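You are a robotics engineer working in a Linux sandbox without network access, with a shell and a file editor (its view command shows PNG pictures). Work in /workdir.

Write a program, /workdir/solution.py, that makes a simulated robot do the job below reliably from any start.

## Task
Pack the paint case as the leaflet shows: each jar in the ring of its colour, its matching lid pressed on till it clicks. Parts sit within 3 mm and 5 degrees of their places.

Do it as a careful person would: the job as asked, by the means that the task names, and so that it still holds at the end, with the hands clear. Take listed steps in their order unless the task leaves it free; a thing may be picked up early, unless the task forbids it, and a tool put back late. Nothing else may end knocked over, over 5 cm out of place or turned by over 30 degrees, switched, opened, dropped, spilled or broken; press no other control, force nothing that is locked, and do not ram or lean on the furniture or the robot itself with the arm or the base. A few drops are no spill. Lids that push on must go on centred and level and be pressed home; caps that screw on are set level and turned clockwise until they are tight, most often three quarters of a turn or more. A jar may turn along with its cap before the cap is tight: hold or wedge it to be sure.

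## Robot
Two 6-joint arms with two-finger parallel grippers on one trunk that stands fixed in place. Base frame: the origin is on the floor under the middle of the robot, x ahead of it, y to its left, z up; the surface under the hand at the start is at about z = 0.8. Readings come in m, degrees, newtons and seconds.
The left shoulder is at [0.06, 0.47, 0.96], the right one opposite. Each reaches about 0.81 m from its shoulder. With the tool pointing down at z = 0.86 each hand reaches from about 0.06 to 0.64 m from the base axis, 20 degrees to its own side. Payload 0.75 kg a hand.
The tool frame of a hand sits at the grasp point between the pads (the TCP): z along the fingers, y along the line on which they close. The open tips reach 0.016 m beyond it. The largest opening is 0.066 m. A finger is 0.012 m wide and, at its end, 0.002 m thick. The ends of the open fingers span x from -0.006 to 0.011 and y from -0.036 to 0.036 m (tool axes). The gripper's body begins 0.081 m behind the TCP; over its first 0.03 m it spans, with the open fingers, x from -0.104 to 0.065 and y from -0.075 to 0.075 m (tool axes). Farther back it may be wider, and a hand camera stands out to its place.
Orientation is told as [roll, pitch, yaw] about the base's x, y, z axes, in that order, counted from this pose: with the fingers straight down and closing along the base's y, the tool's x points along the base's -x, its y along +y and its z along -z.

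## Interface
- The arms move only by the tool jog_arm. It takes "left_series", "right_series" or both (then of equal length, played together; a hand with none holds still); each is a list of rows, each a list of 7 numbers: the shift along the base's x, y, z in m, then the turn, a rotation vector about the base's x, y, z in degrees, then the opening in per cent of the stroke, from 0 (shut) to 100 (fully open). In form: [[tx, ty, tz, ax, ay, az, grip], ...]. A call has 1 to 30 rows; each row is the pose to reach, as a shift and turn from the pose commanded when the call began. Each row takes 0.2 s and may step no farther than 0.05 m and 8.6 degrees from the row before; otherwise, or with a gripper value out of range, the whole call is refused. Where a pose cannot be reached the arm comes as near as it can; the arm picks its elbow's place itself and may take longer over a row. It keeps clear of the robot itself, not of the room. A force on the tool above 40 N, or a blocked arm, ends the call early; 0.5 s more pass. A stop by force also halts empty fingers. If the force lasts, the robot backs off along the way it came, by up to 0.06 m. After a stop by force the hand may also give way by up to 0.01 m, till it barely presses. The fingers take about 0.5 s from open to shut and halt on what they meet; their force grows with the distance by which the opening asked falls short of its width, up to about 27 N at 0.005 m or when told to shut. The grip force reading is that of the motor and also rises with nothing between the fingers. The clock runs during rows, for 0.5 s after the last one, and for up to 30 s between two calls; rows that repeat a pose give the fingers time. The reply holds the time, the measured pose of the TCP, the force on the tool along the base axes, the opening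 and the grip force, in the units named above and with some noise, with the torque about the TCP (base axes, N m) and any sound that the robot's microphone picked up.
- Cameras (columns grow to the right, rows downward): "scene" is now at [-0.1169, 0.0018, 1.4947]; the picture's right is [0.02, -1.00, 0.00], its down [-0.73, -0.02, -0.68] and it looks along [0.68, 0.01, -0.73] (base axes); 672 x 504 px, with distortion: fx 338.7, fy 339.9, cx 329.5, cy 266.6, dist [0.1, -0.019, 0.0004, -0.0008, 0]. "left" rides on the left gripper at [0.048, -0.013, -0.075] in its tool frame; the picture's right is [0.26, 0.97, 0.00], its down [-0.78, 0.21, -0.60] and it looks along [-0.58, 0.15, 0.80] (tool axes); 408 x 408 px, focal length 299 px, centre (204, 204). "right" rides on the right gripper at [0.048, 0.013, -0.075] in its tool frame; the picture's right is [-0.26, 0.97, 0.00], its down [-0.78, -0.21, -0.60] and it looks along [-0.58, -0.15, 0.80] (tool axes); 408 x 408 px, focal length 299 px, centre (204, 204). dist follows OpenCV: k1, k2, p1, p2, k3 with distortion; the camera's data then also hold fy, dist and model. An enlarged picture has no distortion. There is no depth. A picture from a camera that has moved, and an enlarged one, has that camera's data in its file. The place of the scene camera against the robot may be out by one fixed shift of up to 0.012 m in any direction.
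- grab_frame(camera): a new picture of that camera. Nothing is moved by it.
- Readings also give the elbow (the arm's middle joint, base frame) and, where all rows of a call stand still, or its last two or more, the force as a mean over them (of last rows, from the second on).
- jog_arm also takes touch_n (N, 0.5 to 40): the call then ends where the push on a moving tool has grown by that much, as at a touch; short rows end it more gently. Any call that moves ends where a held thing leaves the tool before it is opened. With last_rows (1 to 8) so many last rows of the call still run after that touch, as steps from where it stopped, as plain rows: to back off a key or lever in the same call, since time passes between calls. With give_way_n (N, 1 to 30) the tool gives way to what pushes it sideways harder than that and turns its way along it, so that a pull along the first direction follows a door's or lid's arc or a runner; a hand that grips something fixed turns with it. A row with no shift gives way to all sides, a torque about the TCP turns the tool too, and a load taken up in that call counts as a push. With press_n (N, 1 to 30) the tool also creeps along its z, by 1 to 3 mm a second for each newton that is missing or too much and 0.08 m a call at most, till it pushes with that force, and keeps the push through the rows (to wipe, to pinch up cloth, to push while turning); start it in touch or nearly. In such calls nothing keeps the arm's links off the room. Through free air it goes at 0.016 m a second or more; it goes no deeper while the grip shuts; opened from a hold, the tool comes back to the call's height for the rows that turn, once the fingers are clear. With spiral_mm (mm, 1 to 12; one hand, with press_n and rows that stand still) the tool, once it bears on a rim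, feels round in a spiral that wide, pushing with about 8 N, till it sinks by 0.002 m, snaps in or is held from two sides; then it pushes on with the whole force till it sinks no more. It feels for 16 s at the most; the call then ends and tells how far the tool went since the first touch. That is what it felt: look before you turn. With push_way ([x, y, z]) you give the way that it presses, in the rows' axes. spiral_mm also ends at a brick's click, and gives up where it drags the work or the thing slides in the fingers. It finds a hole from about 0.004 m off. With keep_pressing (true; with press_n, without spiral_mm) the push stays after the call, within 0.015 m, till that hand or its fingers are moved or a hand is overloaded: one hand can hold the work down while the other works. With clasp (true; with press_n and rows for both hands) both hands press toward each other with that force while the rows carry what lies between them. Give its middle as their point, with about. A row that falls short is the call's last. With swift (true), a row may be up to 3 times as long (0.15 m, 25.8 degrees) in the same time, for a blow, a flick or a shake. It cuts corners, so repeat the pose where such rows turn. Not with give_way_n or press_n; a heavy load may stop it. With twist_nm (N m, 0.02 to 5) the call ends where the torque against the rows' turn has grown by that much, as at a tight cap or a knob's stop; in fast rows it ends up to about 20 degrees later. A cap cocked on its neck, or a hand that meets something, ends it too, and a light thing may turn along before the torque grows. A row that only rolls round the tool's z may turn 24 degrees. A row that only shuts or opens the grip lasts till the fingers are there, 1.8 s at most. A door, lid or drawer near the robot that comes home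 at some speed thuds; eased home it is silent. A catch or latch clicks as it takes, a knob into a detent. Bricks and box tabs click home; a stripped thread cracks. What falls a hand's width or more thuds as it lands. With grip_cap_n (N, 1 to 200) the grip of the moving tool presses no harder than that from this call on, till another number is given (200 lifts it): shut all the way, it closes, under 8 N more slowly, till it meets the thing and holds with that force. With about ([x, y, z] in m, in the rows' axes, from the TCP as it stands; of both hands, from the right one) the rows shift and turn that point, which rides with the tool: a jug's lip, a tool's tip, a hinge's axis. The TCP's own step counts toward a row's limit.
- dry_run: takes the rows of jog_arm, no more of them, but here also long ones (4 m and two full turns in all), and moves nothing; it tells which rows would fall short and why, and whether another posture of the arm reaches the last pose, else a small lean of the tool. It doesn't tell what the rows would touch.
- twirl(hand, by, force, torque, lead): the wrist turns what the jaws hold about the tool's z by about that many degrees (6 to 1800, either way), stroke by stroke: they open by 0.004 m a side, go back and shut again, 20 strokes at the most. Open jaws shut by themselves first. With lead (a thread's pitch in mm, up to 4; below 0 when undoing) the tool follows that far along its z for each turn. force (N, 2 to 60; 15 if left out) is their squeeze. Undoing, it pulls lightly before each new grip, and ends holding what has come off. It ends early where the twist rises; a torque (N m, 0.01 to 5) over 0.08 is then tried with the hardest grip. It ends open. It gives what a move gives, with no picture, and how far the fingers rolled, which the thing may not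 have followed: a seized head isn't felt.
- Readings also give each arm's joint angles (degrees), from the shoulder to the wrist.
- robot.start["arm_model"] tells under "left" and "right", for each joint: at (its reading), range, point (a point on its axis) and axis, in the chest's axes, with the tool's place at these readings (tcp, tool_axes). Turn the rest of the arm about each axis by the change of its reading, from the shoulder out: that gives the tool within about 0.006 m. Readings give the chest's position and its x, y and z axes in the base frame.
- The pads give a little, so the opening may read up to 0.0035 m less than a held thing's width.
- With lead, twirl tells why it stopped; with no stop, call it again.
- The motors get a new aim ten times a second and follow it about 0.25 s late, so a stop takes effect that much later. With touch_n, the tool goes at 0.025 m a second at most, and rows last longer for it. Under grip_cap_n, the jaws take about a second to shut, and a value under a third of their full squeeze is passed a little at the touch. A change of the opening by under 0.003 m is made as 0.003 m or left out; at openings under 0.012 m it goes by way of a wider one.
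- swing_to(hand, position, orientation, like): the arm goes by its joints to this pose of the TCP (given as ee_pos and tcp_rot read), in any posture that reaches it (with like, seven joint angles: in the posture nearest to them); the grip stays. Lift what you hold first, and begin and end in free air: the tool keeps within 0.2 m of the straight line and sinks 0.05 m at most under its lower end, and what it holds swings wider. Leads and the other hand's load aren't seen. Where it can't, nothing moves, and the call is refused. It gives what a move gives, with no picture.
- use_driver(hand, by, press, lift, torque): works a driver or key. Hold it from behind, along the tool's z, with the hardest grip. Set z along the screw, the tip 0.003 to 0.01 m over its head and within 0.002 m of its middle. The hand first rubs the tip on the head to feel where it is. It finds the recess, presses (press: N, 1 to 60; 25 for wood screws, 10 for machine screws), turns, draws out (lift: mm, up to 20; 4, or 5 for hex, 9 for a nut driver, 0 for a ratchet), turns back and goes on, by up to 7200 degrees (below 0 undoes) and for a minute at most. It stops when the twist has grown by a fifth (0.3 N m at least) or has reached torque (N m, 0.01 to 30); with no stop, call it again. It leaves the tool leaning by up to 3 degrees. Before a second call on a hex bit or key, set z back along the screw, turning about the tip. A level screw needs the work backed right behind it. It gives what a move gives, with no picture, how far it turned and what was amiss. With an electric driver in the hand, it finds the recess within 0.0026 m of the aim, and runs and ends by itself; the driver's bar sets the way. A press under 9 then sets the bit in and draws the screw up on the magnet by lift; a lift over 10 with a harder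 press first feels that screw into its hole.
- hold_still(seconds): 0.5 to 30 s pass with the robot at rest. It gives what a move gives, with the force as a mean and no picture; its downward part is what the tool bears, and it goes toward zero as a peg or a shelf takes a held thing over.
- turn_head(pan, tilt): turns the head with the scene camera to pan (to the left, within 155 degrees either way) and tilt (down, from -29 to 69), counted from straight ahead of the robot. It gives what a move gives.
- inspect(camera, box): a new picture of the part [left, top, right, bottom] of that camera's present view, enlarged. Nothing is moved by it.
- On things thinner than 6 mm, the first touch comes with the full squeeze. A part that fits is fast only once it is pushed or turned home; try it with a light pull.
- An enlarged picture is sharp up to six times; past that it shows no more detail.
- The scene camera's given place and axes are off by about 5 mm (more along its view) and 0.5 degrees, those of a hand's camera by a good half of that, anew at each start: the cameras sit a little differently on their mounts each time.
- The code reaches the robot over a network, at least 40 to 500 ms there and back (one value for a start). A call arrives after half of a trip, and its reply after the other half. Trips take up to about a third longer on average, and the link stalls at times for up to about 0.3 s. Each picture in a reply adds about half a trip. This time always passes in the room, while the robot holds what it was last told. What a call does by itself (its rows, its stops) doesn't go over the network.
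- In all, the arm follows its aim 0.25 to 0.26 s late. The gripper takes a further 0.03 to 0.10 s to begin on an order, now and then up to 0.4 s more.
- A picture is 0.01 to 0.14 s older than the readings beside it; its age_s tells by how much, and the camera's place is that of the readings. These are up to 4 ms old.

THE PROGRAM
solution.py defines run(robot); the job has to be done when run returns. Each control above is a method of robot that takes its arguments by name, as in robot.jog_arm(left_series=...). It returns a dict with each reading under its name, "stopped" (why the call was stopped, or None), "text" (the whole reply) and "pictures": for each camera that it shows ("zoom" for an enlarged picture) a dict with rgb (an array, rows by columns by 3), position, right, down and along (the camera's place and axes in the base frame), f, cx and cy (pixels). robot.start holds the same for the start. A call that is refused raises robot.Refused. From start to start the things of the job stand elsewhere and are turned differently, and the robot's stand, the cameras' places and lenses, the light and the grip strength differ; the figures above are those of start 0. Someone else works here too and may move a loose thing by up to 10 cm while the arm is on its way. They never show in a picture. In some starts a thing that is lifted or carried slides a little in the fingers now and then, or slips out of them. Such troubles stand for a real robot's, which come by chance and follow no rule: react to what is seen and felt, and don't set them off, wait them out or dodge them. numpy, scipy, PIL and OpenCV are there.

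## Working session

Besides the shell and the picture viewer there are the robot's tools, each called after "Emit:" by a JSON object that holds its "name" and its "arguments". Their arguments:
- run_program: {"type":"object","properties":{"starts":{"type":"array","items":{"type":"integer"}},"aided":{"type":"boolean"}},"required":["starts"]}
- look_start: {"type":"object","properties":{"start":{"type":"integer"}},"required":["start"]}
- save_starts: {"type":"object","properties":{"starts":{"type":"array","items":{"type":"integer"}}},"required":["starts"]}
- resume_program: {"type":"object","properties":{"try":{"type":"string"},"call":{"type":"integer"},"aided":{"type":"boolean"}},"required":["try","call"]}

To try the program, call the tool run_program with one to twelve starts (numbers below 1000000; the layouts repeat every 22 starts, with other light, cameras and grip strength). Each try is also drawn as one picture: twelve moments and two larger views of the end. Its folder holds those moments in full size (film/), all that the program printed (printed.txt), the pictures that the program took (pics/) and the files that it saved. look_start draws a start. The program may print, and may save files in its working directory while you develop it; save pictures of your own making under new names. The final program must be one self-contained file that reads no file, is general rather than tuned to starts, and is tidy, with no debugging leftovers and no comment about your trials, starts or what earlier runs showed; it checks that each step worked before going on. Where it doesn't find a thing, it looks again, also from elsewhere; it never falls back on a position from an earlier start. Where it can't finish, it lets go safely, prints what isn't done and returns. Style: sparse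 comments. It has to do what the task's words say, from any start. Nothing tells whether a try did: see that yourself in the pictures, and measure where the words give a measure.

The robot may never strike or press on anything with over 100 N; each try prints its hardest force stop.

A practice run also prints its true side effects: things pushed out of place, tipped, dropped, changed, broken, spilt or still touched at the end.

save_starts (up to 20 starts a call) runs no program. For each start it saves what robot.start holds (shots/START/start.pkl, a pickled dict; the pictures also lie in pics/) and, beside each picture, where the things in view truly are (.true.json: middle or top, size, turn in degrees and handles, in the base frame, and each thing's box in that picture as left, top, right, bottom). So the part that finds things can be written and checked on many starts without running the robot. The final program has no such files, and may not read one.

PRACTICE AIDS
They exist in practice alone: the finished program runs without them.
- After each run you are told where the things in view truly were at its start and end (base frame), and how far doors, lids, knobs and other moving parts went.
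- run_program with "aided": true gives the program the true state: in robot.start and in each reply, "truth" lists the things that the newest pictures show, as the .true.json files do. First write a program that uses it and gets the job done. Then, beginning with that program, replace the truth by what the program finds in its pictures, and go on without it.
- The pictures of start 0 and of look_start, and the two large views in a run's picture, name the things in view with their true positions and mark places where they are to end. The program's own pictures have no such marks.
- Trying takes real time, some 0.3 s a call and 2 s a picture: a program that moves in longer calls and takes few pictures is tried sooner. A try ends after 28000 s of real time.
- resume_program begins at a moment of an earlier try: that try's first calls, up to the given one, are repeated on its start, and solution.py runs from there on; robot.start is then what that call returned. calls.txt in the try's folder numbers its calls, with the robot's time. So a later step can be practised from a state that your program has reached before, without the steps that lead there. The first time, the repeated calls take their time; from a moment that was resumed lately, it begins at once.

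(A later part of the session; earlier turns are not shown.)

```bash
cd /workdir && cat src/f_arm.py src/g_find.py src/h_plan.py
```

```text
# ---------------------------------------------------------------- arms

DOWN = np.diag([-1.0, 1.0, -1.0])
RANGES = np.array([(-175, 175), (-104, 70), (2, 178), (-175, 175), (-105, 126), (-175, 175)]) * DEG
UPPER, FORE, WRIST = np.hypot(.06, .3), .3, .1997
CROOK = np.arctan2(.06, .3)
STRETCH = .597
OPEN = .066
STIFFNESS = np.array([43, 265, 227, 22, 37, 10])
FLEX = spread(.4 * MM, .2 * DEG)


def pointing(yaw, lean=0.0):
    return rz(yaw) @ ry(-lean) @ DOWN


def chain(side, q):
    """The frames of the six joints and the tool's."""
    steps = ((rz(side * q[0]), (.06, -.47 * side, .96)), (ry(q[1]), (0, 0, 0)), (ry(q[2]), (.06, 0, .3)),
             (rz(side * q[3]), (0, 0, FORE)), (ry(q[4]), (0, 0, 0)), (rz(side * q[5]), (0, 0, 0)),
             (None, (0, 0, WRIST)))
    return list(itertools.accumulate((pose(*step) for step in steps), np.matmul))


def solve(side, T):
    """Joint angles for tool poses, elbow up and wrist bent down, and the span from shoulder to wrist."""
    R = T[..., :3, :3]
    x, y, h = np.moveaxis(T[..., :3, 3] - WRIST * R[..., 2] - (.06, -.47 * side, .96), -1, 0)
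    waist, span = np.arctan2(y, x), np.sqrt(x ** 2 + y ** 2 + h ** 2)
    reach = np.minimum(span, STRETCH + .006)
    bend = np.arccos(np.clip((reach ** 2 - UPPER ** 2 - FORE ** 2) / (2 * UPPER * FORE), -1, 1))
    upper = np.arccos(np.clip(h / reach, -1, 1)) - np.arctan2(FORE * np.sin(bend), UPPER + FORE * np.cos(bend))
    cw, sw, cp, sp = np.cos(waist), np.sin(waist), np.cos(upper + bend), np.sin(upper + bend)
    back = np.stack([cw * cp, sw * cp, -sp, -sw, cw, 0 * cw, cw * sp, sw * sp, cp], -1).reshape(R.shape)
    M = back @ R
    return np.stack([side * waist, upper - CROOK, bend + CROOK, side * np.arctan2(M[..., 1, 2], M[..., 0, 2]),
                     np.arccos(np.clip(M[..., 2, 2], -1, 1)), side * np.arctan2(M[..., 2, 1], -M[..., 2, 0])], -1), span


class Arm:
    """One arm. Joint angles are as read; poses are where the tool is believed truly to be."""

    def __init__(self, robot, name, belief):
        self.robot, self.name, self.belief = robot, name, belief
        self.side = -1 if name == 'left' else 1
        self.base = Part(belief, np.eye(4), spread(1 * MM, .1 * DEG))
        self.errors = Part(belief, np.eye(4), spread(1.5 * DEG, 1.5 * DEG))
        self.flex = Part(belief, np.eye(4), FLEX)
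        self.q, self.width, self.grip = None, OPEN, OPEN
        self.load, self.hold, self.tries, self.clicked = None, None, 0, False
        self.read(robot.start)
        mount = inv(chain(self.side, self.q)[-1]) @ camera_pose(robot.start['pictures'][name])
        self.mount = Part(belief, mount, spread(np.array([2, 2, 4]) * MM, .3 * DEG))
        self.band = np.array([.07, .75, .35, .15, .14, .05]) * DEG
        self.slack, self.aim = np.zeros(6), self.q

    def read(self, reply):
        roll, pitch, yaw = np.array(reply[self.name + '_tcp_rot']) * DEG
        self.width = reply[self.name + '_width']
        self.clicked |= any(sound in reply.get('text', '') for sound in ('snap', 'click'))
        self.note(pose(rz(yaw) @ ry(pitch) @ rx(roll) @ DOWN, reply[self.name + '_ee_pos']))

    def note(self, reading):
        q = solve(self.side, reading)[0]
        if self.q is not None:
            moved = np.linalg.norm(q - self.q) / DEG
            keep = np.exp(-moved / 40)
            self.flex.value = twist(untwist(self.flex.value) * keep)
            self.flex.fade(keep, FLEX * (1 - keep ** 2))
            self.errors.loosen(.008 * DEG * moved ** .5, .008 * DEG * moved ** .5)
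        self.q = q

    def links(self, q):
        return [self.base.value @ F for F in chain(self.side, q + untwist(self.errors.value))]

    def at(self, q):
        return self.links(q)[-1] @ self.flex.value

    @property
    def pose(self):
        return self.at(self.q)

    def frame(self):
        *joints, T = self.links(self.q)
        J = self.base.after(self.belief.origin())[1]
        axes = np.array([F[:3, 1] if i in (1, 2, 4) else F[:3, 2] * self.side for i, F in enumerate(joints)])
        J[:, self.errors.span] = np.c_[np.cross([F[:3, 3] for F in joints], axes), axes].T
        return self.flex.after((T, J))

    def solve(self, T):
        q, span = solve(self.side, inv(self.base.value) @ T @ inv(self.flex.value))
        return q - untwist(self.errors.value), span

    def line(self, A, B, step):
        n = int(np.ceil(max(gap(A, B)[0] / step, gap(A, B)[1] / (200 * step), 1)))
        return list(self.solve(np.array([between(A, B, (k + 1) / n) for k in range(n)]))[0])

    def jog(self, aims):
        """Commands joint angles, a row each; returns the reply of the last call made."""
        reply = None
        for first in range(0, len(aims), 30):
            start, rows = chain(self.side, self.aim)[-1], []
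            for q in aims[first:first + 30]:
                T = chain(self.side, q)[-1]
                rows.append(np.r_[T[:3, 3] - start[:3, 3], rotvec(T[:3, :3] @ start[:3, :3].T) / DEG,
                                  np.clip(100 * self.grip / OPEN, 0, 100)].tolist())
            reply = self.robot.jog_arm(**{self.name + '_series': rows})
            self.aim = q
            self.read(reply)
            if reply['stopped']:
                self.anchor(0 * self.slack)
                break
        return reply

    def anchor(self, slack):
        self.slack, self.aim = slack, self.q + slack

    def follow(self, path, free=True):
        """Leads the joints along a path, each ahead by its friction. In free air, a miss is put down to the aim."""
        aims, last, before = [], self.aim - self.slack, self.aim
        gain = .6 + .4 * ramp(np.linalg.norm(path[-1] - last), 0, 20 * DEG)
        for q in path:
            self.slack = np.clip(self.slack + 8 * (q - last), -self.band, self.band)
            shift, turn = gap(*(chain(self.side, a)[-1] for a in (before, q + self.slack)))
            n = int(np.ceil(max(shift / .042, turn / (7.5 * DEG), 1)))
            aims += [before + (q + self.slack - before) * (k + 1) / n for k in range(n)]
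            last, before = q, aims[-1]
        reply = self.jog(aims)
        if reply['stopped']:
            raise Trouble(f'the {self.name} arm was stopped: {reply["stopped"]}')
        if free:
            self.aim = self.aim + gain * (self.q + self.slack - self.aim)

    def straight(self, T, step=10 * MM, free=True):
        self.follow(self.line(self.at(self.aim - self.slack), T, step), free)

    def run_up(self, T, way, length):
        """A path to a pose along a way, which draws back first so that each joint arrives from a known side."""
        start = shifted(T, -way * length)
        first, q = self.solve(start)[0], self.solve(T)[0]
        sign = np.where(q - first + [0, .1 * DEG, 0, 0, 0, 0] < 0, -1, 1)
        back = first - sign * np.array([.3, .25, .3, .6, .6, .6]) * DEG
        return [back, back, first] + self.line(start, T, max(2.5 * MM, length / 6))

    def give(self, force):
        """How far the joints' aims must lead for the tool to press straight down with this force."""
        J = self.frame()[1][:, self.errors.span]
        torque = -force * (J[:3] + np.cross(J[3:].T, carry(self.pose, PINCH)).T)[2]
        return torque / STIFFNESS + np.clip(4 * torque / STIFFNESS, -self.band, self.band)

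    def squeeze(self, width):
        self.grip = np.clip(width, 0, OPEN)
        self.jog([self.aim] * 2)

    def grips(self, width):
        """Shuts the fingers on a thing of this width and tells if they have met one."""
        self.squeeze(width - 10 * MM)
        return abs(self.width + 1.2 * MM - width) <= 3 * MM

    def screens(self, own):
        """The shapes by which the arm hides things, from its own camera or from another."""
        links, T = self.links(self.q), self.pose
        bones = [pose(aligning(UP, unit(links[i + 1][:3, 3] - links[i][:3, 3])), links[i][:3, 3]) for i in (1, 2)]
        return [(finger_shape(self.width), T, -.8 * MM)] + (
            [] if own else [(HAND_SHAPE, T, -3 * MM)] + [(LINK_SHAPE, B, 0) for B in bones])


# ---------------------------------------------------------------- finding things

def find_rings(pic, eye):
    """The pose of the case that best puts its six rings on rings of their colours."""
    step = 3 * MM
    x, y = np.meshgrid(np.arange(.15, .8, step), np.arange(-.6, .6, step), indexing='ij')
    hsv = pic.colour(pic.project(carry(inv(eye), np.stack([x, y, 0 * x + TABLE + INSERT * MM], -1))))
    ring = abs(np.hypot(*np.mgrid[-10:11, -10:11]) * step - 22 * MM) < 3 * MM
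    kernel = ring / ring.sum() - ~ring / (~ring).sum()
    maps = {c: cv2.filter2D(likeness(hsv, PAINT[c]), -1, kernel) for c in RINGS}
    found = []
    for yaw in np.arange(0, 360, 2) * DEG:
        total = sum(np.roll(maps[c], -np.rint(rz(yaw)[:2, :2] @ at * MM / step).astype(int), (0, 1))
                    for c, at in RINGS.items())
        found.append((total.max(), yaw, total.argmax()))
    _, yaw, k = max(found)
    return pose(rz(yaw), (x.flat[k], y.flat[k], TABLE))


def postures(thing, yaw):
    """The ways in which a thing may rest, in groups of equal lean; the first group is for a rough search."""
    step = 8 * MM / thing.shape.radius
    if not thing.grips:
        return 2 * [[rz(yaw + a) for a in ([0] if thing.shape.round else np.arange(-3, 4) * step)]]
    turns = np.arange(0, 2 * np.pi / thing.turns, step) if thing.turns else [0]
    upright = [rz(a) for a in turns]
    if thing.kind == 'divider':
        if thing.home is None:
            return [upright, upright]
        fallen = [[rz(a) @ rx(lean * DEG) for a in np.arange(0, 2 * np.pi, step / 2)] for lean in (20, 40, 66, 90)]
        return [upright + fallen[-1][:len(fallen[-1]) // 2:2], upright] + fallen
    leans = [(20, 6, upright), (52, 8, upright[:1]), (90, 12, upright[:1])][:2 if thing.kind == 'lid' else 3]
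    fallen = [[rz(2 * np.pi * k / n) @ rx(lean * DEG) @ R for k in range(n) for R in spun] for lean, n, spun in leans]
    return [upright + sum(fallen, [])[-12::3], upright] + fallen


def resting(shape, R, xy, ground):
    """The pose of a shape turned by R, with its middle over xy and its lowest point on the ground."""
    return pose(R, np.r_[xy - (R @ shape.middle)[:2], ground - (shape.cloud @ R[2]).min()])


class Search:
    """Slides templates of a shape over a picture, in which what is accounted for counts little."""

    def __init__(self, pic, eye, shape, taken, stray, ground):
        self.pic, self.eye, self.shape, self.stray, self.ground = pic, eye, shape, stray, ground
        paints = [cv2.GaussianBlur(likeness(pic.coarse, p), (0, 0), 1) for p in shape.paints]
        self.maps = np.array(paints + pic.ridges)
        self.maps[:len(paints), taken], self.maps[len(paints):, taken] = .28, .15
        self.sight = Sight(pic, shape, eye[2, :3])

    def seeds(self, places):
        """The places around which there is enough of the shape's paint."""
        skin = self.shape.patches[self.shape.patches[:, 5] > -.5]
        paint = self.maps[np.bincount(np.searchsorted(self.shape.paints, skin[:, 6]), skin[:, 7]).argmax()]
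        paint = cv2.dilate(cv2.GaussianBlur(paint, (0, 0), 5), np.ones((51, 51), np.uint8))
        X = carry(inv(self.eye), np.c_[places, np.full(len(places), TABLE + self.shape.middle[2])])
        uv = self.pic.project(X)
        return places[self.pic.holds(uv) & (X[:, 2] > .05) & (sample(paint, uv / 2) > .3)]

    def match(self, R, xy, reach):
        """The best score of a posture within reach of a place, and its pose."""
        pic, shape = self.pic, self.shape
        T = inv(self.eye) @ resting(shape, R, xy, self.ground(xy))
        E, edge, normal = self.sight.outline(T, 90)
        skin, paint, weight = self.sight.skin(T, 70)
        if len(E) < 20 or len(skin) < 10:
            return 0.0, self.eye @ T
        outer = (E[:, 10] == OUTSIDE) * E[:, 11] * np.isin(E[:, 9], shape.paints)
        way = np.rint(np.arctan2(normal[:, 1], normal[:, 0]) * 8 / np.pi).astype(int) % 8
        layer = np.r_[np.searchsorted(shape.paints, np.r_[paint, E[:, 9] * (outer > 0)]), len(shape.paints) + way]
        weight = np.r_[weight / weight.sum(), -.5 * outer / (outer.sum() + 1e-9), 2.5 * E[:, 11] / E[:, 11].sum()]
        centre = carry(T, shape.middle)
        n = int(reach * pic.f / centre[2] / 4) + 1
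        steps = np.arange(-n, n + 1) * 2
        j, i = (np.clip(np.rint(v / 2).astype(int)[:, None] + steps, 0, size - 1)
                for v, size in zip(np.r_[skin, edge + normal * 6, edge].T, self.maps.shape[:0:-1]))
        score = np.tensordot(weight, self.maps[layer[:, None, None], i[:, :, None], j[:, None]], 1)
        row, column = np.unravel_index(score.argmax(), score.shape)
        ray = self.eye[:3, :3] @ pic.ray(pic.project(centre) + 2 * steps[[column, row]])
        way = self.eye[:3, :3] @ centre
        B = shifted(self.eye @ T, ray * way[2] / ray[2] - way)
        return float(score.max()) - 3 * self.stray(B), B

    def candidates(self, places, few, *groups):
        def best(Rs, xy, reach):
            return max((self.match(R, xy, reach) for R in Rs), key=lambda m: m[0])

        spots, rough = [], [best(few, xy, 44 * MM) for xy in self.seeds(places)]
        for _, T in sorted(rough, key=lambda m: -m[0]):
            xy = carry(T, self.shape.middle)[:2]
            if len(spots) < 5 and all(np.linalg.norm(xy - other) > 20 * MM for other in spots):
                spots.append(xy)
        spots += [xy + (dx, 0) for xy in spots[:1] for dx in (-.033, .033)]
        found = sorted((best(Rs, xy, 18 * MM) for xy in spots for Rs in groups), key=lambda m: -m[0])
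        return [T for score, T in found[:7] if score > found[0][0] - .8]


# ---------------------------------------------------------------- planning

NEVER, BLOCKED, HANDOVER, CROWDED, RELAY = 1e3, 70, 8, 6, 3
TAKE, LET_GO, PASSING = 6 * MM, 4 * MM, 11 * MM
LEANS = np.array([0] + [sign * a for a in (8, 16, 24, 32, 40, 48, 56, 70, 80, 90, 100, 112) for sign in (1, -1)]) * DEG


class Terrain:
    """The heights of what stands on the table, widened by three margins."""
    CELL, LAYER, CORNER, CELLS = 2 * MM, 15 * MM, np.array([0, -.9]), np.array([480, 900])

    def __init__(self, clouds):
        z = np.zeros(self.CELLS, np.float32)
        for X in clouds:
            np.maximum.at(z, self.cell(X), X[:, 2])
        self.tight, self.wide, self.far = (
            cv2.dilate(z, cv2.getStructuringElement(cv2.MORPH_ELLIPSE if n > 3 else cv2.MORPH_RECT, (n, n)))
            for n in (3, 9, 25))

    def cell(self, X):
        ij = ((X[..., :2] - self.CORNER) / self.CELL).astype(int)
        return tuple(np.moveaxis(np.clip(ij, 0, self.CELLS - 1), -1, 0))

    def depth(self):
        """For each layer of height, how far sideways a cell lies inside what stands there."""
        return np.array([cv2.distanceTransform((self.wide > TABLE + k * self.LAYER).astype(np.uint8), cv2.DIST_L2, 3)
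                         for k in range(8)]) * self.CELL

    def shortfall(self, X):
        """How much higher these points would have to be to clear all that stands near them."""
        return (np.maximum(self.far[self.cell(X)], TABLE + .03) - X[..., 2]).max()

    def cost(self, T, width, ground):
        """How badly the gripper crowds things at these poses."""
        P = hand_points(width)
        X = P @ T[:, :3, :3].transpose(0, 2, 1) + T[:, None, :3, 3]
        cell, z, body = self.cell(X), X[..., 2], P[:, 2] < -.065
        hard = np.where(body, self.wide[cell] + 3 * MM, self.tight[cell]) - z
        layer = np.clip((z - TABLE) / self.LAYER, 0, 7).astype(int)
        hard = np.minimum(hard, self.depth[(layer, *cell)] - 5 * MM * ~body)
        soft = np.where(body, self.far[cell] + 12 * MM, self.wide[cell] + 2 * MM) - z
        low = (ground + np.where(body, 12 * MM, 1 * MM) - z).max(1)
        return (ramp(soft.max(1), 0, 10 * MM) * 1.5 + ramp(low, -1.5 * MM, 0) * .3 + (low > 0) * NEVER
                + (hard.max(1) > 0) * (CROWDED + 1000 * hard.max(1)))


def strain(arm, T):
    """How awkward these tool poses are for an arm."""
    q, span = arm.solve(T)
    inside = ((q > RANGES[:, 0] + 5 * DEG) & (q < RANGES[:, 1] - 5 * DEG)).all(-1)
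    ok = inside & (span < STRETCH - .002) & (span > .22) & (q[..., 4] > 10 * DEG) & (abs(q[..., 3]) < 130 * DEG)
    lean = np.arccos(np.clip(-T[..., 2, 2], -1, 1))
    return (NEVER * ~ok + 1.5 * ramp(span, .545, STRETCH) ** 2 + 2 * ramp(q[..., 4], 35 * DEG, 10 * DEG) ** 2
            + .3 * (q[..., 5] / np.pi) ** 2 + (q[..., 5] / np.pi) ** 8 + .4 * (lean / (30 * DEG)) ** 2)


def backed(T, distance):
    return shifted(T, -T[..., :3, 2] * distance)


def spins(thing):
    n = thing.turns or 36
    return np.array([pose(rz(2 * np.pi * k / n)) for k in range(n)])


def levelled(thing, B):
    """A round thing's pose, turned about its axis so that its y lies level."""
    return B if thing.turns or slant(B) < DEG else B @ pose(rz(heading(B[2])))


def ground_under(thing, B):
    """How high the wood beside a resting thing may be: one that leans does so on a board's edge."""
    lowest = carry(B, thing.shape.cloud)[:, 2].min()
    if thing.kind == 'divider':
        return min(lowest, TABLE + BOARD) - 2 * MM
    return lowest + (BOARD - MM) * (slant(B) > 7 * DEG)


class Grasp:
    """A way to hold a thing, but for a turn about the thing's axis. A frame makes it one for a fallen thing."""

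    def __init__(self, along, height, width, penalty, lean, frame=None):
        R = pointing(0, lean)
        self.tool = pose(R, np.array([along, 0, height]) * MM - R @ PINCH)
        self.width, self.makeshift = width * MM, frame is not None
        if self.makeshift:
            self.tool = frame @ self.tool
        self.cost = penalty + .3 * min(abs(lean) / (30 * DEG), 2) ** 2


def ease(arm, T, opening, terrain, ground):
    """The cost of bringing the gripper to each of these poses."""
    cost = np.maximum(strain(arm, T), strain(arm, raised(backed(T, 25 * MM), 20 * MM)) - .5) + 3 * T[..., 2, 1] ** 2
    ok = cost < NEVER
    if ok.any():
        cost[ok] += terrain.cost(T[ok], min(opening, OPEN), ground)
    return cost


def reluctance(thing, T):
    """The cost of turning the tool in a way that has gone wrong with this thing before."""
    return sum(1.2 * ramp((T[..., :3, :3] * S[:3, :3]).sum((-2, -1)), 2.2, 3) for S in thing.shunned[-3:])


def rate(arm, thing, B, margin, terrain):
    """The cost of each grasp, in each of its spins, of a thing that rests at B; and the tool's poses."""
    tools = levelled(thing, B) @ spins(thing) @ np.array([g.tool for g in thing.grips])[:, None]
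    widths, costs = np.array([g.width for g in thing.grips]), np.zeros(tools.shape[:2])
    for width in set(widths):
        costs[widths == width] = ease(arm, tools[widths == width], width + 2 * margin, terrain, ground_under(thing, B))
    return costs + reluctance(thing, tools), tools


def best_stop(arm, stops, terrain):
    """Of some poses with their tolls, the cheapest for the thing as it is held: its cost, number and spin."""
    thing = arm.load
    opening, total = arm.width + 2 * LET_GO, np.zeros((len(stops), len(spins(thing))))
    for k, (B, toll) in enumerate(stops):
        T = B @ spins(thing) @ inv(thing.value)
        total[k] = toll + reluctance(thing, T) + ease(arm, T, opening, terrain, ground_under(thing, B) - 1.5 * MM)
    stop, spin = np.unravel_index(total.argmin(), total.shape)
    return total.min(), stop, spins(thing)[spin]


class Route:
    """The cheapest way for a thing to the first of some stops; at the others it may be set down and taken anew."""

    def __init__(self, arms, thing, stops, terrain):
        self.arms, self.thing, self.stops, self.terrain = arms, thing, stops, terrain
        self.own = np.array([g.cost for g in thing.grips])
        rates = np.array([[rate(arm, thing, B, LET_GO, terrain)[0].min(1) for arm in arms] for B, _ in stops])
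        tolls = np.array([toll for _, toll in stops])
        self.resting = np.where(np.arange(len(stops)) == 0, 0, np.inf)
        for _ in range(4):
            self.held = (rates + self.resting[:, None, None]).min(0)
            self.resting[1:] = (tolls + (rates + self.own + self.held).min((1, 2)))[1:]
        toll = HANDOVER + 2 * CROWDED * thing.shape.round if thing.grips[-1].makeshift else np.inf
        for _ in range(2):
            self.by_hand = (self.own + self.held).min(1)[::-1] + toll
            self.held = np.minimum(self.held, self.by_hand[:, None])

    def start(self):
        """The cost of the whole way from where the thing rests, the arm that takes it and the grasp's number."""
        total = self.own + self.held + [rate(arm, self.thing, self.thing.pose, TAKE, self.terrain)[0].min(1)
                                        for arm in self.arms]
        a, g = np.unravel_index(total.argmin(), total.shape)
        return total.min(), self.arms[a], g

    def next_stop(self, arm):
        return best_stop(arm, [(B, rest) for (B, _), rest in zip(self.stops, self.resting)], self.terrain)

    def meeting(self, giver, taker):
        """A pose in the air at which the thing can change hands; the taker's tool in its frame, and the width there."""
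        thing, hold, goal = self.thing, inv(self.thing.value), self.stops[0][0]
        if thing.shape.round:
            turns = [rx(roll * DEG) @ S[:3, :3] for roll in (65, 90, 115) for S in spins(thing)[::3]]
        else:
            turns = [ry(pitch * DEG) @ rx(roll * DEG) for pitch in (-15, 0, 15) for roll in (-45, -25, 0, 25, 45)]
        places = np.array([pose(rz(yaw * DEG) @ R, (x, y, TABLE + .19 + .04 * thing.shape.round))
                           for yaw in range(0, 360, 15) for R in turns for x in (.32, .4, .46) for y in (-.05, .05)])
        giving = ease(giver, places @ hold, OPEN, self.terrain, TABLE + .1)
        giving += 3 * ramp(goal[0, 3] - places[:, 0, 3], .05, .2)  # over the table, in case it slips
        easiest = np.argsort(giving)[:400]
        places, giving = places[easiest], giving[easiest]
        hand, found = KDTree(carry(hold, hand_points(giver.width + 2 * TAKE))), []
        for grasp, onward in zip(thing.grips, self.own + self.held[self.arms.index(taker)]):
            opening = min(grasp.width + 2 * PASSING, OPEN)
            for tool in () if grasp.makeshift else spins(thing)[::1 + 2 * thing.shape.round] @ grasp.tool:
                clear = hand.query(carry(tool, hand_points(opening)))[0].min()
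                if clear > (18 if thing.shape.round else 24) * MM:
                    costs = (giving + ease(taker, places @ tool, opening, self.terrain, TABLE + .1)
                             + reluctance(thing, places @ tool) + onward + 2 * ramp(clear, 45 * MM, 24 * MM))
                    found += [(costs[k], places[k], tool, grasp.width) for k in [costs.argmin()] if costs[k] < BLOCKED]
        if not found:
            raise Trouble(f'the {thing.name} cannot be handed over')
        return min(found, key=lambda f: f[0])[1:]
```

```bash
cd /workdir && cat src/i_cell.py
```

```text
# ---------------------------------------------------------------- looking and moving

def grasps(*rows):
    return [Grasp(*row, lean) for row in rows for lean in LEANS]


def upturned_grasps(shape, *rows):
    """Ways to take a thing that stands on its head."""
    return [Grasp(*row, lean, overturned(shape, pose())) for row in rows for lean in LEANS[:11]]


def edgewise_grasps():
    """Ways to take a fallen divider across its width, with the jaws in its plane or somewhat askew."""
    rolls = [(0, 3.4, 3.6), (0, -1, 3), (16, -2.2, 3.4), (-16, -2.2, 3.4)]
    return [Grasp(along, height, 40, penalty + abs(along) / 100, lean, pose(rx((side + roll) * DEG), UP * 20 * MM))
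            for side in (-90, 90) for roll, height, penalty in rolls for along in (-22, 22, 45) for lean in LEANS[:9]]


def overturned(shape, B):
    middle = pose(None, shape.middle)
    return B @ middle @ pose(rx(np.pi)) @ inv(middle)


def rest_doubt(T, shift):
    """How well the pose of a thing is known that has been seen resting, upright or not."""
    lean = (1.5 if slant(T) < 5 * DEG else 9) * DEG
    A = adjoint(pose(T[:3, :3].T))
    return A @ spread([shift, shift, 4 * MM], [lean, lean, 5 * DEG]) @ A.T


class Cell:
    """The robot and what it knows of the table."""

    def __init__(self, robot):
        self.robot, self.belief = robot, Belief()
        self.arms = [Arm(robot, name, self.belief) for name in ('left', 'right')]
        self.head = Part(self.belief, np.eye(4), spread(8 * MM, .4 * DEG))
        self.gains = {camera: np.ones(3) for camera in [None] + self.arms}
        self.overview, self.map, self.outset, self.things = None, None, None, {}
        self.case = self.add('case', case_shape())
        self.add('mill', mill_shape())
        self.add('rack', rack_shape())
        self.add('muller', muller_shape(), 0, grasps((0, 59, 28.4, 0), (0, 38, 22, 1.5), (0, 6.5, 45.2, 2)))
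        self.add('bottle', bottle_shape(), 0, grasps((0, 76, 21.6, 0), (0, 40, 42.6, 1)))
        self.add('soap', soap_shape(), 4, grasps((0, 48, 42, 0), (0, 32, 42, .5)))
        cup = cup_shape()
        self.add('cup', cup, 0, grasps((0, 48, 45.6, 0), (0, 32, 45, .5)) + upturned_grasps(cup, (0, 42, 43.6, 0)))
        for name, length, *look in (('dark divider', 141, 'walnut', False), ('pale divider', 125, 'birch', True)):
            self.add(name, divider_shape(length, *look), 2,
                     grasps((37.5 - length / 2, 28, 6, 0), (-18, 28, 6, .4), (25, 28, 6, .8)) + edgewise_grasps())
        colours = sorted(RINGS, key=lambda c: c in ('white', 'black'))
        for colour, jar in zip(colours, map(jar_shape, colours)):
            self.add(colour + ' jar', jar, 0, grasps((0, 27, 36, 0), (0, 31, 36, .3), (0, 13, 36, .6))
                     + upturned_grasps(jar, (0, 36, 36, 0)))
        for colour, lid in zip(colours, map(lid_shape, colours)):
            self.add(colour + ' lid', lid, 0, grasps((0, 6.5, 38, 0), (0, 8, 38, .2), (0, 9.5, 38, .6))
                     + upturned_grasps(lid, (0, 7, 38, 0), (0, 9, 38, .4)))

    def add(self, name, *details):
        self.things[name] = Thing(self.belief, name, *details)
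        return self.things[name]

    def other(self, arm):
        return self.arms[arm is self.arms[0]]

    def known(self, but=None):
        return [t for t in self.things.values() if t.known and t is not but]

    def terrain(self, *but):
        standing = [t for t in self.things.values() if t.holder not in self.arms and t not in but]
        clouds = [carry(B, t.shape.cloud) for t in standing for B in ([t.pose] if t.known else t.hints[:1])]
        return Terrain(clouds + [X for t in but for X in t.bumps])

    def eye(self, pic):
        return pic.arm.mount.after(pic.arm.frame()) if pic.arm else self.head.after(self.belief.origin())

    def picture(self, shots, arm=None):
        return Picture(shots, self.gains[arm], arm)

    def balance(self, pic):
        """Sets a camera's colour balance by the case's grey insert and its white ring."""
        T = inv(self.eye(pic)[0]) @ self.case.pose
        uv, paint, _ = self.sight(pic, self.case, T).skin(T, 9999)
        if (paint == PAINT['grey']).sum() > 40:
            gains = [colour / np.median(sample(pic.rgb, uv[paint == PAINT[name]]), 0)
                     for name, colour in NEUTRALS.items() if (paint == PAINT[name]).sum() > 8]
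            self.gains[pic.arm] *= gains[0][1] * np.mean([gain / gain[1] for gain in gains], 0)

    def hand_picture(self, arm):
        arm.flex.loosen(.2 * MM, .03 * DEG)
        return self.picture([self.robot.grab_frame(camera=arm.name)['pictures'][arm.name]], arm)

    def pixel(self, X):
        """Where points lie in the scene camera's whole, distorted picture."""
        view, X = self.overview, carry(inv(self.head.value), np.atleast_2d(X))
        K = np.array([[view['f'], 0, view['cx']], [0, view.get('fy', view['f']), view['cy']], [0, 0, 1]])
        return cv2.projectPoints(X, np.zeros(3), np.zeros(3), K, np.array(view.get('dist', [0.0] * 5)))[0][:, 0]

    def zoom(self, uv):
        size = np.array(self.overview['rgb'].shape[1::-1])
        half = size / 2 * np.clip((np.ptp(uv, axis=0) / size).max(), 1 / 6, 1)
        middle = np.clip((uv.min(0) + uv.max(0)) / 2, half, size - half)
        return self.robot.inspect(camera='scene', box=np.r_[middle - half, middle + half].tolist())['pictures']['zoom']

    def scene_picture(self, point, reach):
        around = reach * np.array([[.7, 0, 0], [-.7, 0, 0], [0, 1, 0], [0, -1, 0]])
        return self.picture([self.zoom(self.pixel(point + around))])

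    def hands(self, pic):
        return [screen for arm in self.arms for screen in arm.screens(arm is pic.arm)]

    def sight(self, pic, thing, T):
        back = inv(self.eye(pic)[0])
        screens = [(shape, back @ S, slack) for shape, S, slack in self.hands(pic)]
        centre = carry(T, thing.shape.middle)
        for other in self.known(thing):
            S = back @ other.pose
            X = carry(S, other.shape.middle)
            aside = np.linalg.norm(X - centre * np.clip(X @ centre / (centre @ centre), 0, 1))
            if aside < thing.shape.radius + other.shape.radius:
                near = other is self.case or other.holder is thing or thing.holder is other.holder is self.case
                screens.append((other.shape, S, .3 * MM if near else -.7 * MM))
        return Sight(pic, thing.shape, back[:3, 2], screens)

    def observe(self, pic, *things):
        """Refines things in a picture. For each: True if it is there, False if not, None if it is out of sight."""
        verdicts = []
        for thing in things:
            if pic.arm and thing.holder is pic.arm:
                self.check_swing(pic, thing)
            T, H, S = self.belief.relate(self.eye(pic), thing.frame())
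            sight = self.sight(pic, thing, T)
            edges = sight.outline(T)[0]
            if len(edges) < 22 or edges[:, 11].sum() < 8:
                verdicts.append(None)
                continue
            d, info, share = sight.locate(T, S)
            odd = d @ np.linalg.solve(S, d) > 20
            held_down = thing.holder is self.case and (thing.fast or any(arm.load for arm in self.arms))
            if (share < .68 or odd) and not held_down:
                slip = self.slip(thing)
                slender = thing.kind == 'divider' and share < .6 and not (thing.holder and thing.holder is pic.arm)
                wide = sight.locate(T, S + slip, asides=np.array([-17, -8, 8, 17] * slender) * MM)
                if wide[2] > share + (-.03 if odd else .12) and sight.painted(T @ twist(wide[0])) > .3:
                    thing.fade(1, slip)
                    S, (d, info, share) = S + slip, wide
            familiar = (thing.checked or thing is self.case) and d @ np.linalg.solve(S, d) < 5
            least = .46 if thing.name == 'pale divider' and not thing.holder else .3  # it has the table's colour
            there = (share > (.5 if familiar else .7)
                     or share > least and sight.painted(T @ twist(d), shaded=thing.holder in self.arms) > .28)
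            if there:
                blur, depth = .12 * MM / thing.shape.radius, np.r_[inv(T)[:3, 3], 0, 0, 0]
                self.belief.learn(H, S, d, info, spread(.12 * MM, blur) + 3 * blur ** 2 * np.outer(depth, depth))
            trace(self, pic, thing, sight, T, d, S, share, there)
            verdicts.append(there)
        return verdicts

    def check_swing(self, pic, thing):
        """Notices if a held thing has swung far round between the fingers."""
        held, pinch, found = thing.value, pose(None, PINCH), []
        for angle in np.r_[0, np.arange(-100, 101, 20)] * DEG:
            thing.value = pinch @ pose(ry(angle)) @ inv(pinch) @ held
            found.append(self.judge(pic, thing, thing.pose))
            if found[0][0] > .5 * found[0][1]:
                break
        thing.value = held
        merit, most, B = max(found, key=lambda f: f[0])
        note(self, 'swing', thing, pic.arm, found)
        if merit > max(found[0][0] + .15, .4 * most):
            thing.value = inv(pic.arm.pose) @ B
            thing.fade(0, self.slip(thing) * .5 ** 2)

    def slip(self, thing):
        """How far a thing may have been shifted unnoticed and still be recognised."""
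        if thing.holder in self.arms:
            A = adjoint(inv(thing.value) @ pose(None, PINCH))
            return A @ spread(np.array([3, .5, 4]) * MM, np.array([2, 9, 2]) * DEG) @ A.T
        if thing.kind == 'divider' and thing.upright:
            return spread(4 * MM, np.array([.5, 1.5, 6]) * DEG)
        return spread(4 * MM, 6 * DEG) if thing.grips else spread([5 * MM, 5 * MM, 0], [0, 0, 1.5 * DEG])

    def taken(self, pic, but, *more):
        """At half size, the parts of a picture that show known things, and more shapes at their poses."""
        mask, back = np.zeros(pic.coarse.shape[:2], np.uint8), inv(self.eye(pic)[0])
        for shape, B in [(t.shape, t.pose) for t in self.known(but) if t.grips] + list(more):
            X = carry(back @ B, shape.cloud)
            if X[:, 2].min() > .02:
                cv2.fillConvexPoly(mask, cv2.convexHull((pic.project(X) / 2).astype(np.int32)), 1)
        return mask > 0

    def barren(self, thing):
        """At half size, the parts of the map where a thing that has been moved cannot be: nothing has changed there."""
        if thing.home is None:
            return np.zeros(self.map.coarse.shape[:2], bool)
        return self.map.unchanged(*self.outset) & ~self.taken(self.map, thing, (thing.shape, thing.home))

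    def search(self, pic, thing):
        """Looks for a thing all over a picture. What a hand's camera finds is checked in the view from above."""
        case, stray = self.case.pose, self.straying(thing)
        near, far = (-.14, .15) if thing.last is None else (-.21, .22)
        u, v = np.mgrid[-.63:.64:.07, near:far if thing.grips else .3:.07].reshape(2, -1)
        taken = self.taken(pic, thing) | (False if pic.arm else self.barren(thing))
        search = Search(pic, self.eye(pic)[0], thing.shape, taken, stray, self.ground)
        poses = search.candidates(carry(case, np.c_[u, v, 0 * u])[:, :2], *postures(thing, heading(case[:, 0])))
        found, poses = [], poses + thing.hints
        poses += [overturned(thing.shape, B) for B in poses if tilt(B) > 55 * DEG]
        for B in poses:
            merit, _, B = self.judge(pic, thing, B)
            if pic.arm and merit > .2:
                second, weight, _ = self.judge(self.map, thing, B)
                merit = (merit + second) / (1 + weight)
            found.append((merit - .03 * tilt(B) ** .5 - .3 * self.clashes(thing, B) - stray(B), B))
        found.sort(key=lambda f: -f[0])
        trace_search(self, thing, found, pic)
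        if not pic.arm:
            thing.hints = [B for merit, B in found[:4] if merit > .2]
        for merit, B in found[:1]:
            if merit > (.42 if thing.grips else .25):
                thing.put(B, rest_doubt(B, 3 * MM), self.case if self.in_case(B[:2, 3]) else None)
                if not self.observe(pic, thing)[0]:
                    thing.holder, thing.known = None, False
                elif pic.arm:
                    self.observe(self.map, thing)
                thing.checked = bool(pic.arm)
        return thing.known

    def judge(self, pic, thing, B):
        """The merit of a pose for a thing in a picture, the most that its view allows, and that pose refined."""
        eye, shape = self.eye(pic)[0], thing.shape
        T = inv(eye) @ B
        sight = self.sight(pic, thing, T)
        if len(sight.outline(T)[0]) < 22:
            return 0, 0, B
        held = thing.holder in self.arms
        d, _, share = sight.locate(T, self.slip(thing) if held else rest_doubt(B, (3 if pic.arm else 2) * MM), np.inf)
        T = T @ twist(d)
        shown = len(sight.outline(T, 9999)[0]) / max(len(Sight(pic, shape, UP).outline(T, 9999)[0]), 1)
        most = pic.holds(pic.project(carry(T, shape.cloud))).mean() ** .5 * shown ** .35
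        merit = most * share * sight.painted(T, held) ** .5 * (1 - .5 * shape.round * sight.spilt(T))
        if thing.name == 'cup' and tilt(eye @ T) > 40 * DEG and not held:
            merit *= 1 - .4 * sight.reversed(T)
        return merit, most, eye @ T

    def in_case(self, xy):
        return (abs(carry(inv(self.case.pose), np.r_[xy, TABLE])[:2]) < self.case.shape.hi[:2]).all()

    def ground(self, xy):
        if not self.in_case(xy):
            return TABLE + BOARD / 2
        return TABLE + (INSERT if carry(inv(self.case.pose), np.r_[xy, TABLE])[0] < 28 * MM else FLOOR) * MM

    def straying(self, thing):
        """How unlikely a place is for a thing: it is expected where it was, or else near its like."""
        like = [t.pose[:2, 3] for t in self.known(thing) if t.kind == thing.kind and not t.holder]
        near = [thing.last] if thing.last is not None else like if thing.grips else []
        reach = .06 if thing.kind == 'divider' else .15
        barren, back = self.barren(thing).astype(np.float32), inv(self.head.value)

        def stray(B):
            xy = B[:2, 3]
            away = min((ramp(np.linalg.norm(xy - other), reach, 3 * reach) for other in near), default=0)
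            away += ramp(np.linalg.norm(xy - self.case.pose[:2, 3]), .58, .72)
            refuted = sum(np.linalg.norm(xy - other) < max(15 * MM, thing.shape.hi[0] / 2) for other in thing.refuted)
            away += ramp(sample(barren, self.map.project(carry(back @ B, thing.shape.cloud[::8])) / 2).mean(), .3, .8)
            if thing.kind == 'divider':  # seen edge-on, it is like any strip
                away += ramp(abs(unit(carry(inv(B), self.head.value[:3, 3]))[1]), .35, .1) * (tilt(B) > 15 * DEG)
            return .2 * away + .08 * min(refuted, 2) + self.in_case(xy) * (.3 if thing.home is None else .08)
        return stray

    def clashes(self, thing, B):
        X = carry(B, thing.shape.middle)
        return any((abs(carry(inv(t.pose), X) - t.shape.middle) < (t.shape.hi - t.shape.lo) / 2 - 3 * MM).all()
                   for t in self.known(thing) if t is not self.case)

    def survey(self):
        """Takes the whole table in one sharp picture, the map."""
        for arm in self.arms:
            self.park(arm)
        width = self.overview['rgb'].shape[1]
        far, near = self.pixel([(.78, 0, TABLE + .05), (.2, 0, TABLE)])[:, 1]
        us, vs = np.linspace(18, width - 18, 5), np.linspace(far, near, 3)
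        self.draw_map([self.zoom(np.array([[us[i] - 4, vs[k] - 4], [us[i + 1] + 4, vs[k + 1] + 4]]))
                       for i in range(4) for k in range(2)])

    def draw_map(self, shots):
        self.map = None  # two maps at once would take too much memory
        self.map = self.picture(shots)

    def find_case(self):
        self.case.loosen([1 * MM, 1 * MM, 0], [0, 0, .3 * DEG])
        if not (self.case.known and self.observe(self.map, self.case)[0]):
            rough = find_rings(self.map, self.eye(self.map)[0])
            self.case.put(rough, spread([8 * MM, 8 * MM, .3 * MM], [.001, .001, .03]))
            self.case.known = bool(self.observe(self.map, self.case)[0])
        return self.case.known

    def take_stock(self, anew=True):
        """Checks the known things in the map and looks for the others."""
        if anew:
            self.survey()
        if not self.find_case():
            raise Trouble('the case is not to be seen')
        for thing in self.known(self.case):
            if not thing.holder and self.observe(self.map, thing)[0] is False:
                thing.forget()
        for thing in 2 * list(self.things.values()):
            if not thing.known:
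                self.search(self.map, thing)

    def calibrate(self, pic):
        """Finds where a hand's camera sits from the open fingers in its picture."""
        arm = pic.arm
        T, H, S = self.belief.relate(self.eye(pic), arm.frame())
        sight = Sight(pic, finger_shape(arm.width), self.eye(pic)[0][2, :3])
        d, info, share = sight.locate(T, S, np.inf)
        if share > .4:
            self.belief.learn(H, S, d, info, spread(.3 * MM, .1 * DEG))

    def travel(self, arm, T):
        """Takes the hand over everything to a pose."""
        A, terrain = arm.pose, self.terrain()
        P = hand_points(max(arm.width, arm.grip))
        if arm.load:
            P = np.vstack([P, carry(arm.load.value, arm.load.shape.cloud[::3])])
        for rise in np.arange(0, .2, .015):
            z = min(A[2, 3], T[2, 3]) + rise
            A2, T2 = raised(A, max(z - A[2, 3], 0)), raised(T, max(z - T[2, 3], 0))
            qa, qb = arm.solve(A2)[0], arm.solve(T2)[0]
            n = int(np.ceil(max(gap(A2, T2)[0] / .028, abs(qb - qa).max() / (6 * DEG)))) + 2
            s = np.arange(1, n + 1) / n
            across = [qa + (qb - qa) * k for k in s - .1 * np.sin(2 * np.pi * s)]
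            X = np.array([carry(arm.at(q), P) for q in [qa] + across])
            if terrain.shortfall(X) < -14 * MM:
                break
        up = arm.line(A, A2, .02) if A2[2, 3] > A[2, 3] else []
        down = arm.line(T2, T, .015) if T2[2, 3] > T[2, 3] else []
        arm.follow(up + across + down)

    def hover(self, arm, T):
        """Takes the empty hand to a pose, or as far above it as is safe."""
        short = self.terrain().shortfall(carry(T, hand_points(arm.grip)))
        self.travel(arm, raised(T, max(short + 10 * MM, 0)))

    def view(self, arm, point, yaw):
        """A picture of a point by a hand's camera, if possible with the hand turned to yaw."""
        yaws = np.arange(-180, 180, 15) * DEG
        sight = carry(arm.mount.value, UP * .27)
        turns = [pointing(a, lean * DEG) for lean in (0, 12, 24) for a in yaws]
        T = np.array([pose(R, point - R @ sight) for R in turns])
        if not arm.load:
            arm.grip = OPEN
        self.hover(arm, T[np.argmin(strain(arm, T) + np.tile(wrap(yaws - yaw) ** 2, 3))])
        return self.hand_picture(arm)

    def roughness(self, xy, radius):
        """How little a spot looked like bare, level wood in the last picture of the table, from 0 to 1."""
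        offsets = np.mgrid[-1:1:21j, -1:1:21j].reshape(2, -1).T
        P = xy + offsets[np.hypot(*offsets.T) <= 1] * radius
        uv = self.map.project(carry(inv(self.head.value), np.c_[P, np.full(len(P), TABLE + BOARD / 2)]))
        hsv = self.map.colour(uv)
        dark, bright = np.percentile(hsv[:, 2], [3, 97])
        return max(ramp(dark / (bright + 1e-6), .82, .62), ramp(likeness(hsv, PAINT['wood']).mean(), .9, .7))

    def park(self, arm):
        home = pose(pointing(0), (.3, -.5 * arm.side, 1.12))
        if gap(arm.pose, home)[0] > .05:
            self.travel(arm, home)
```

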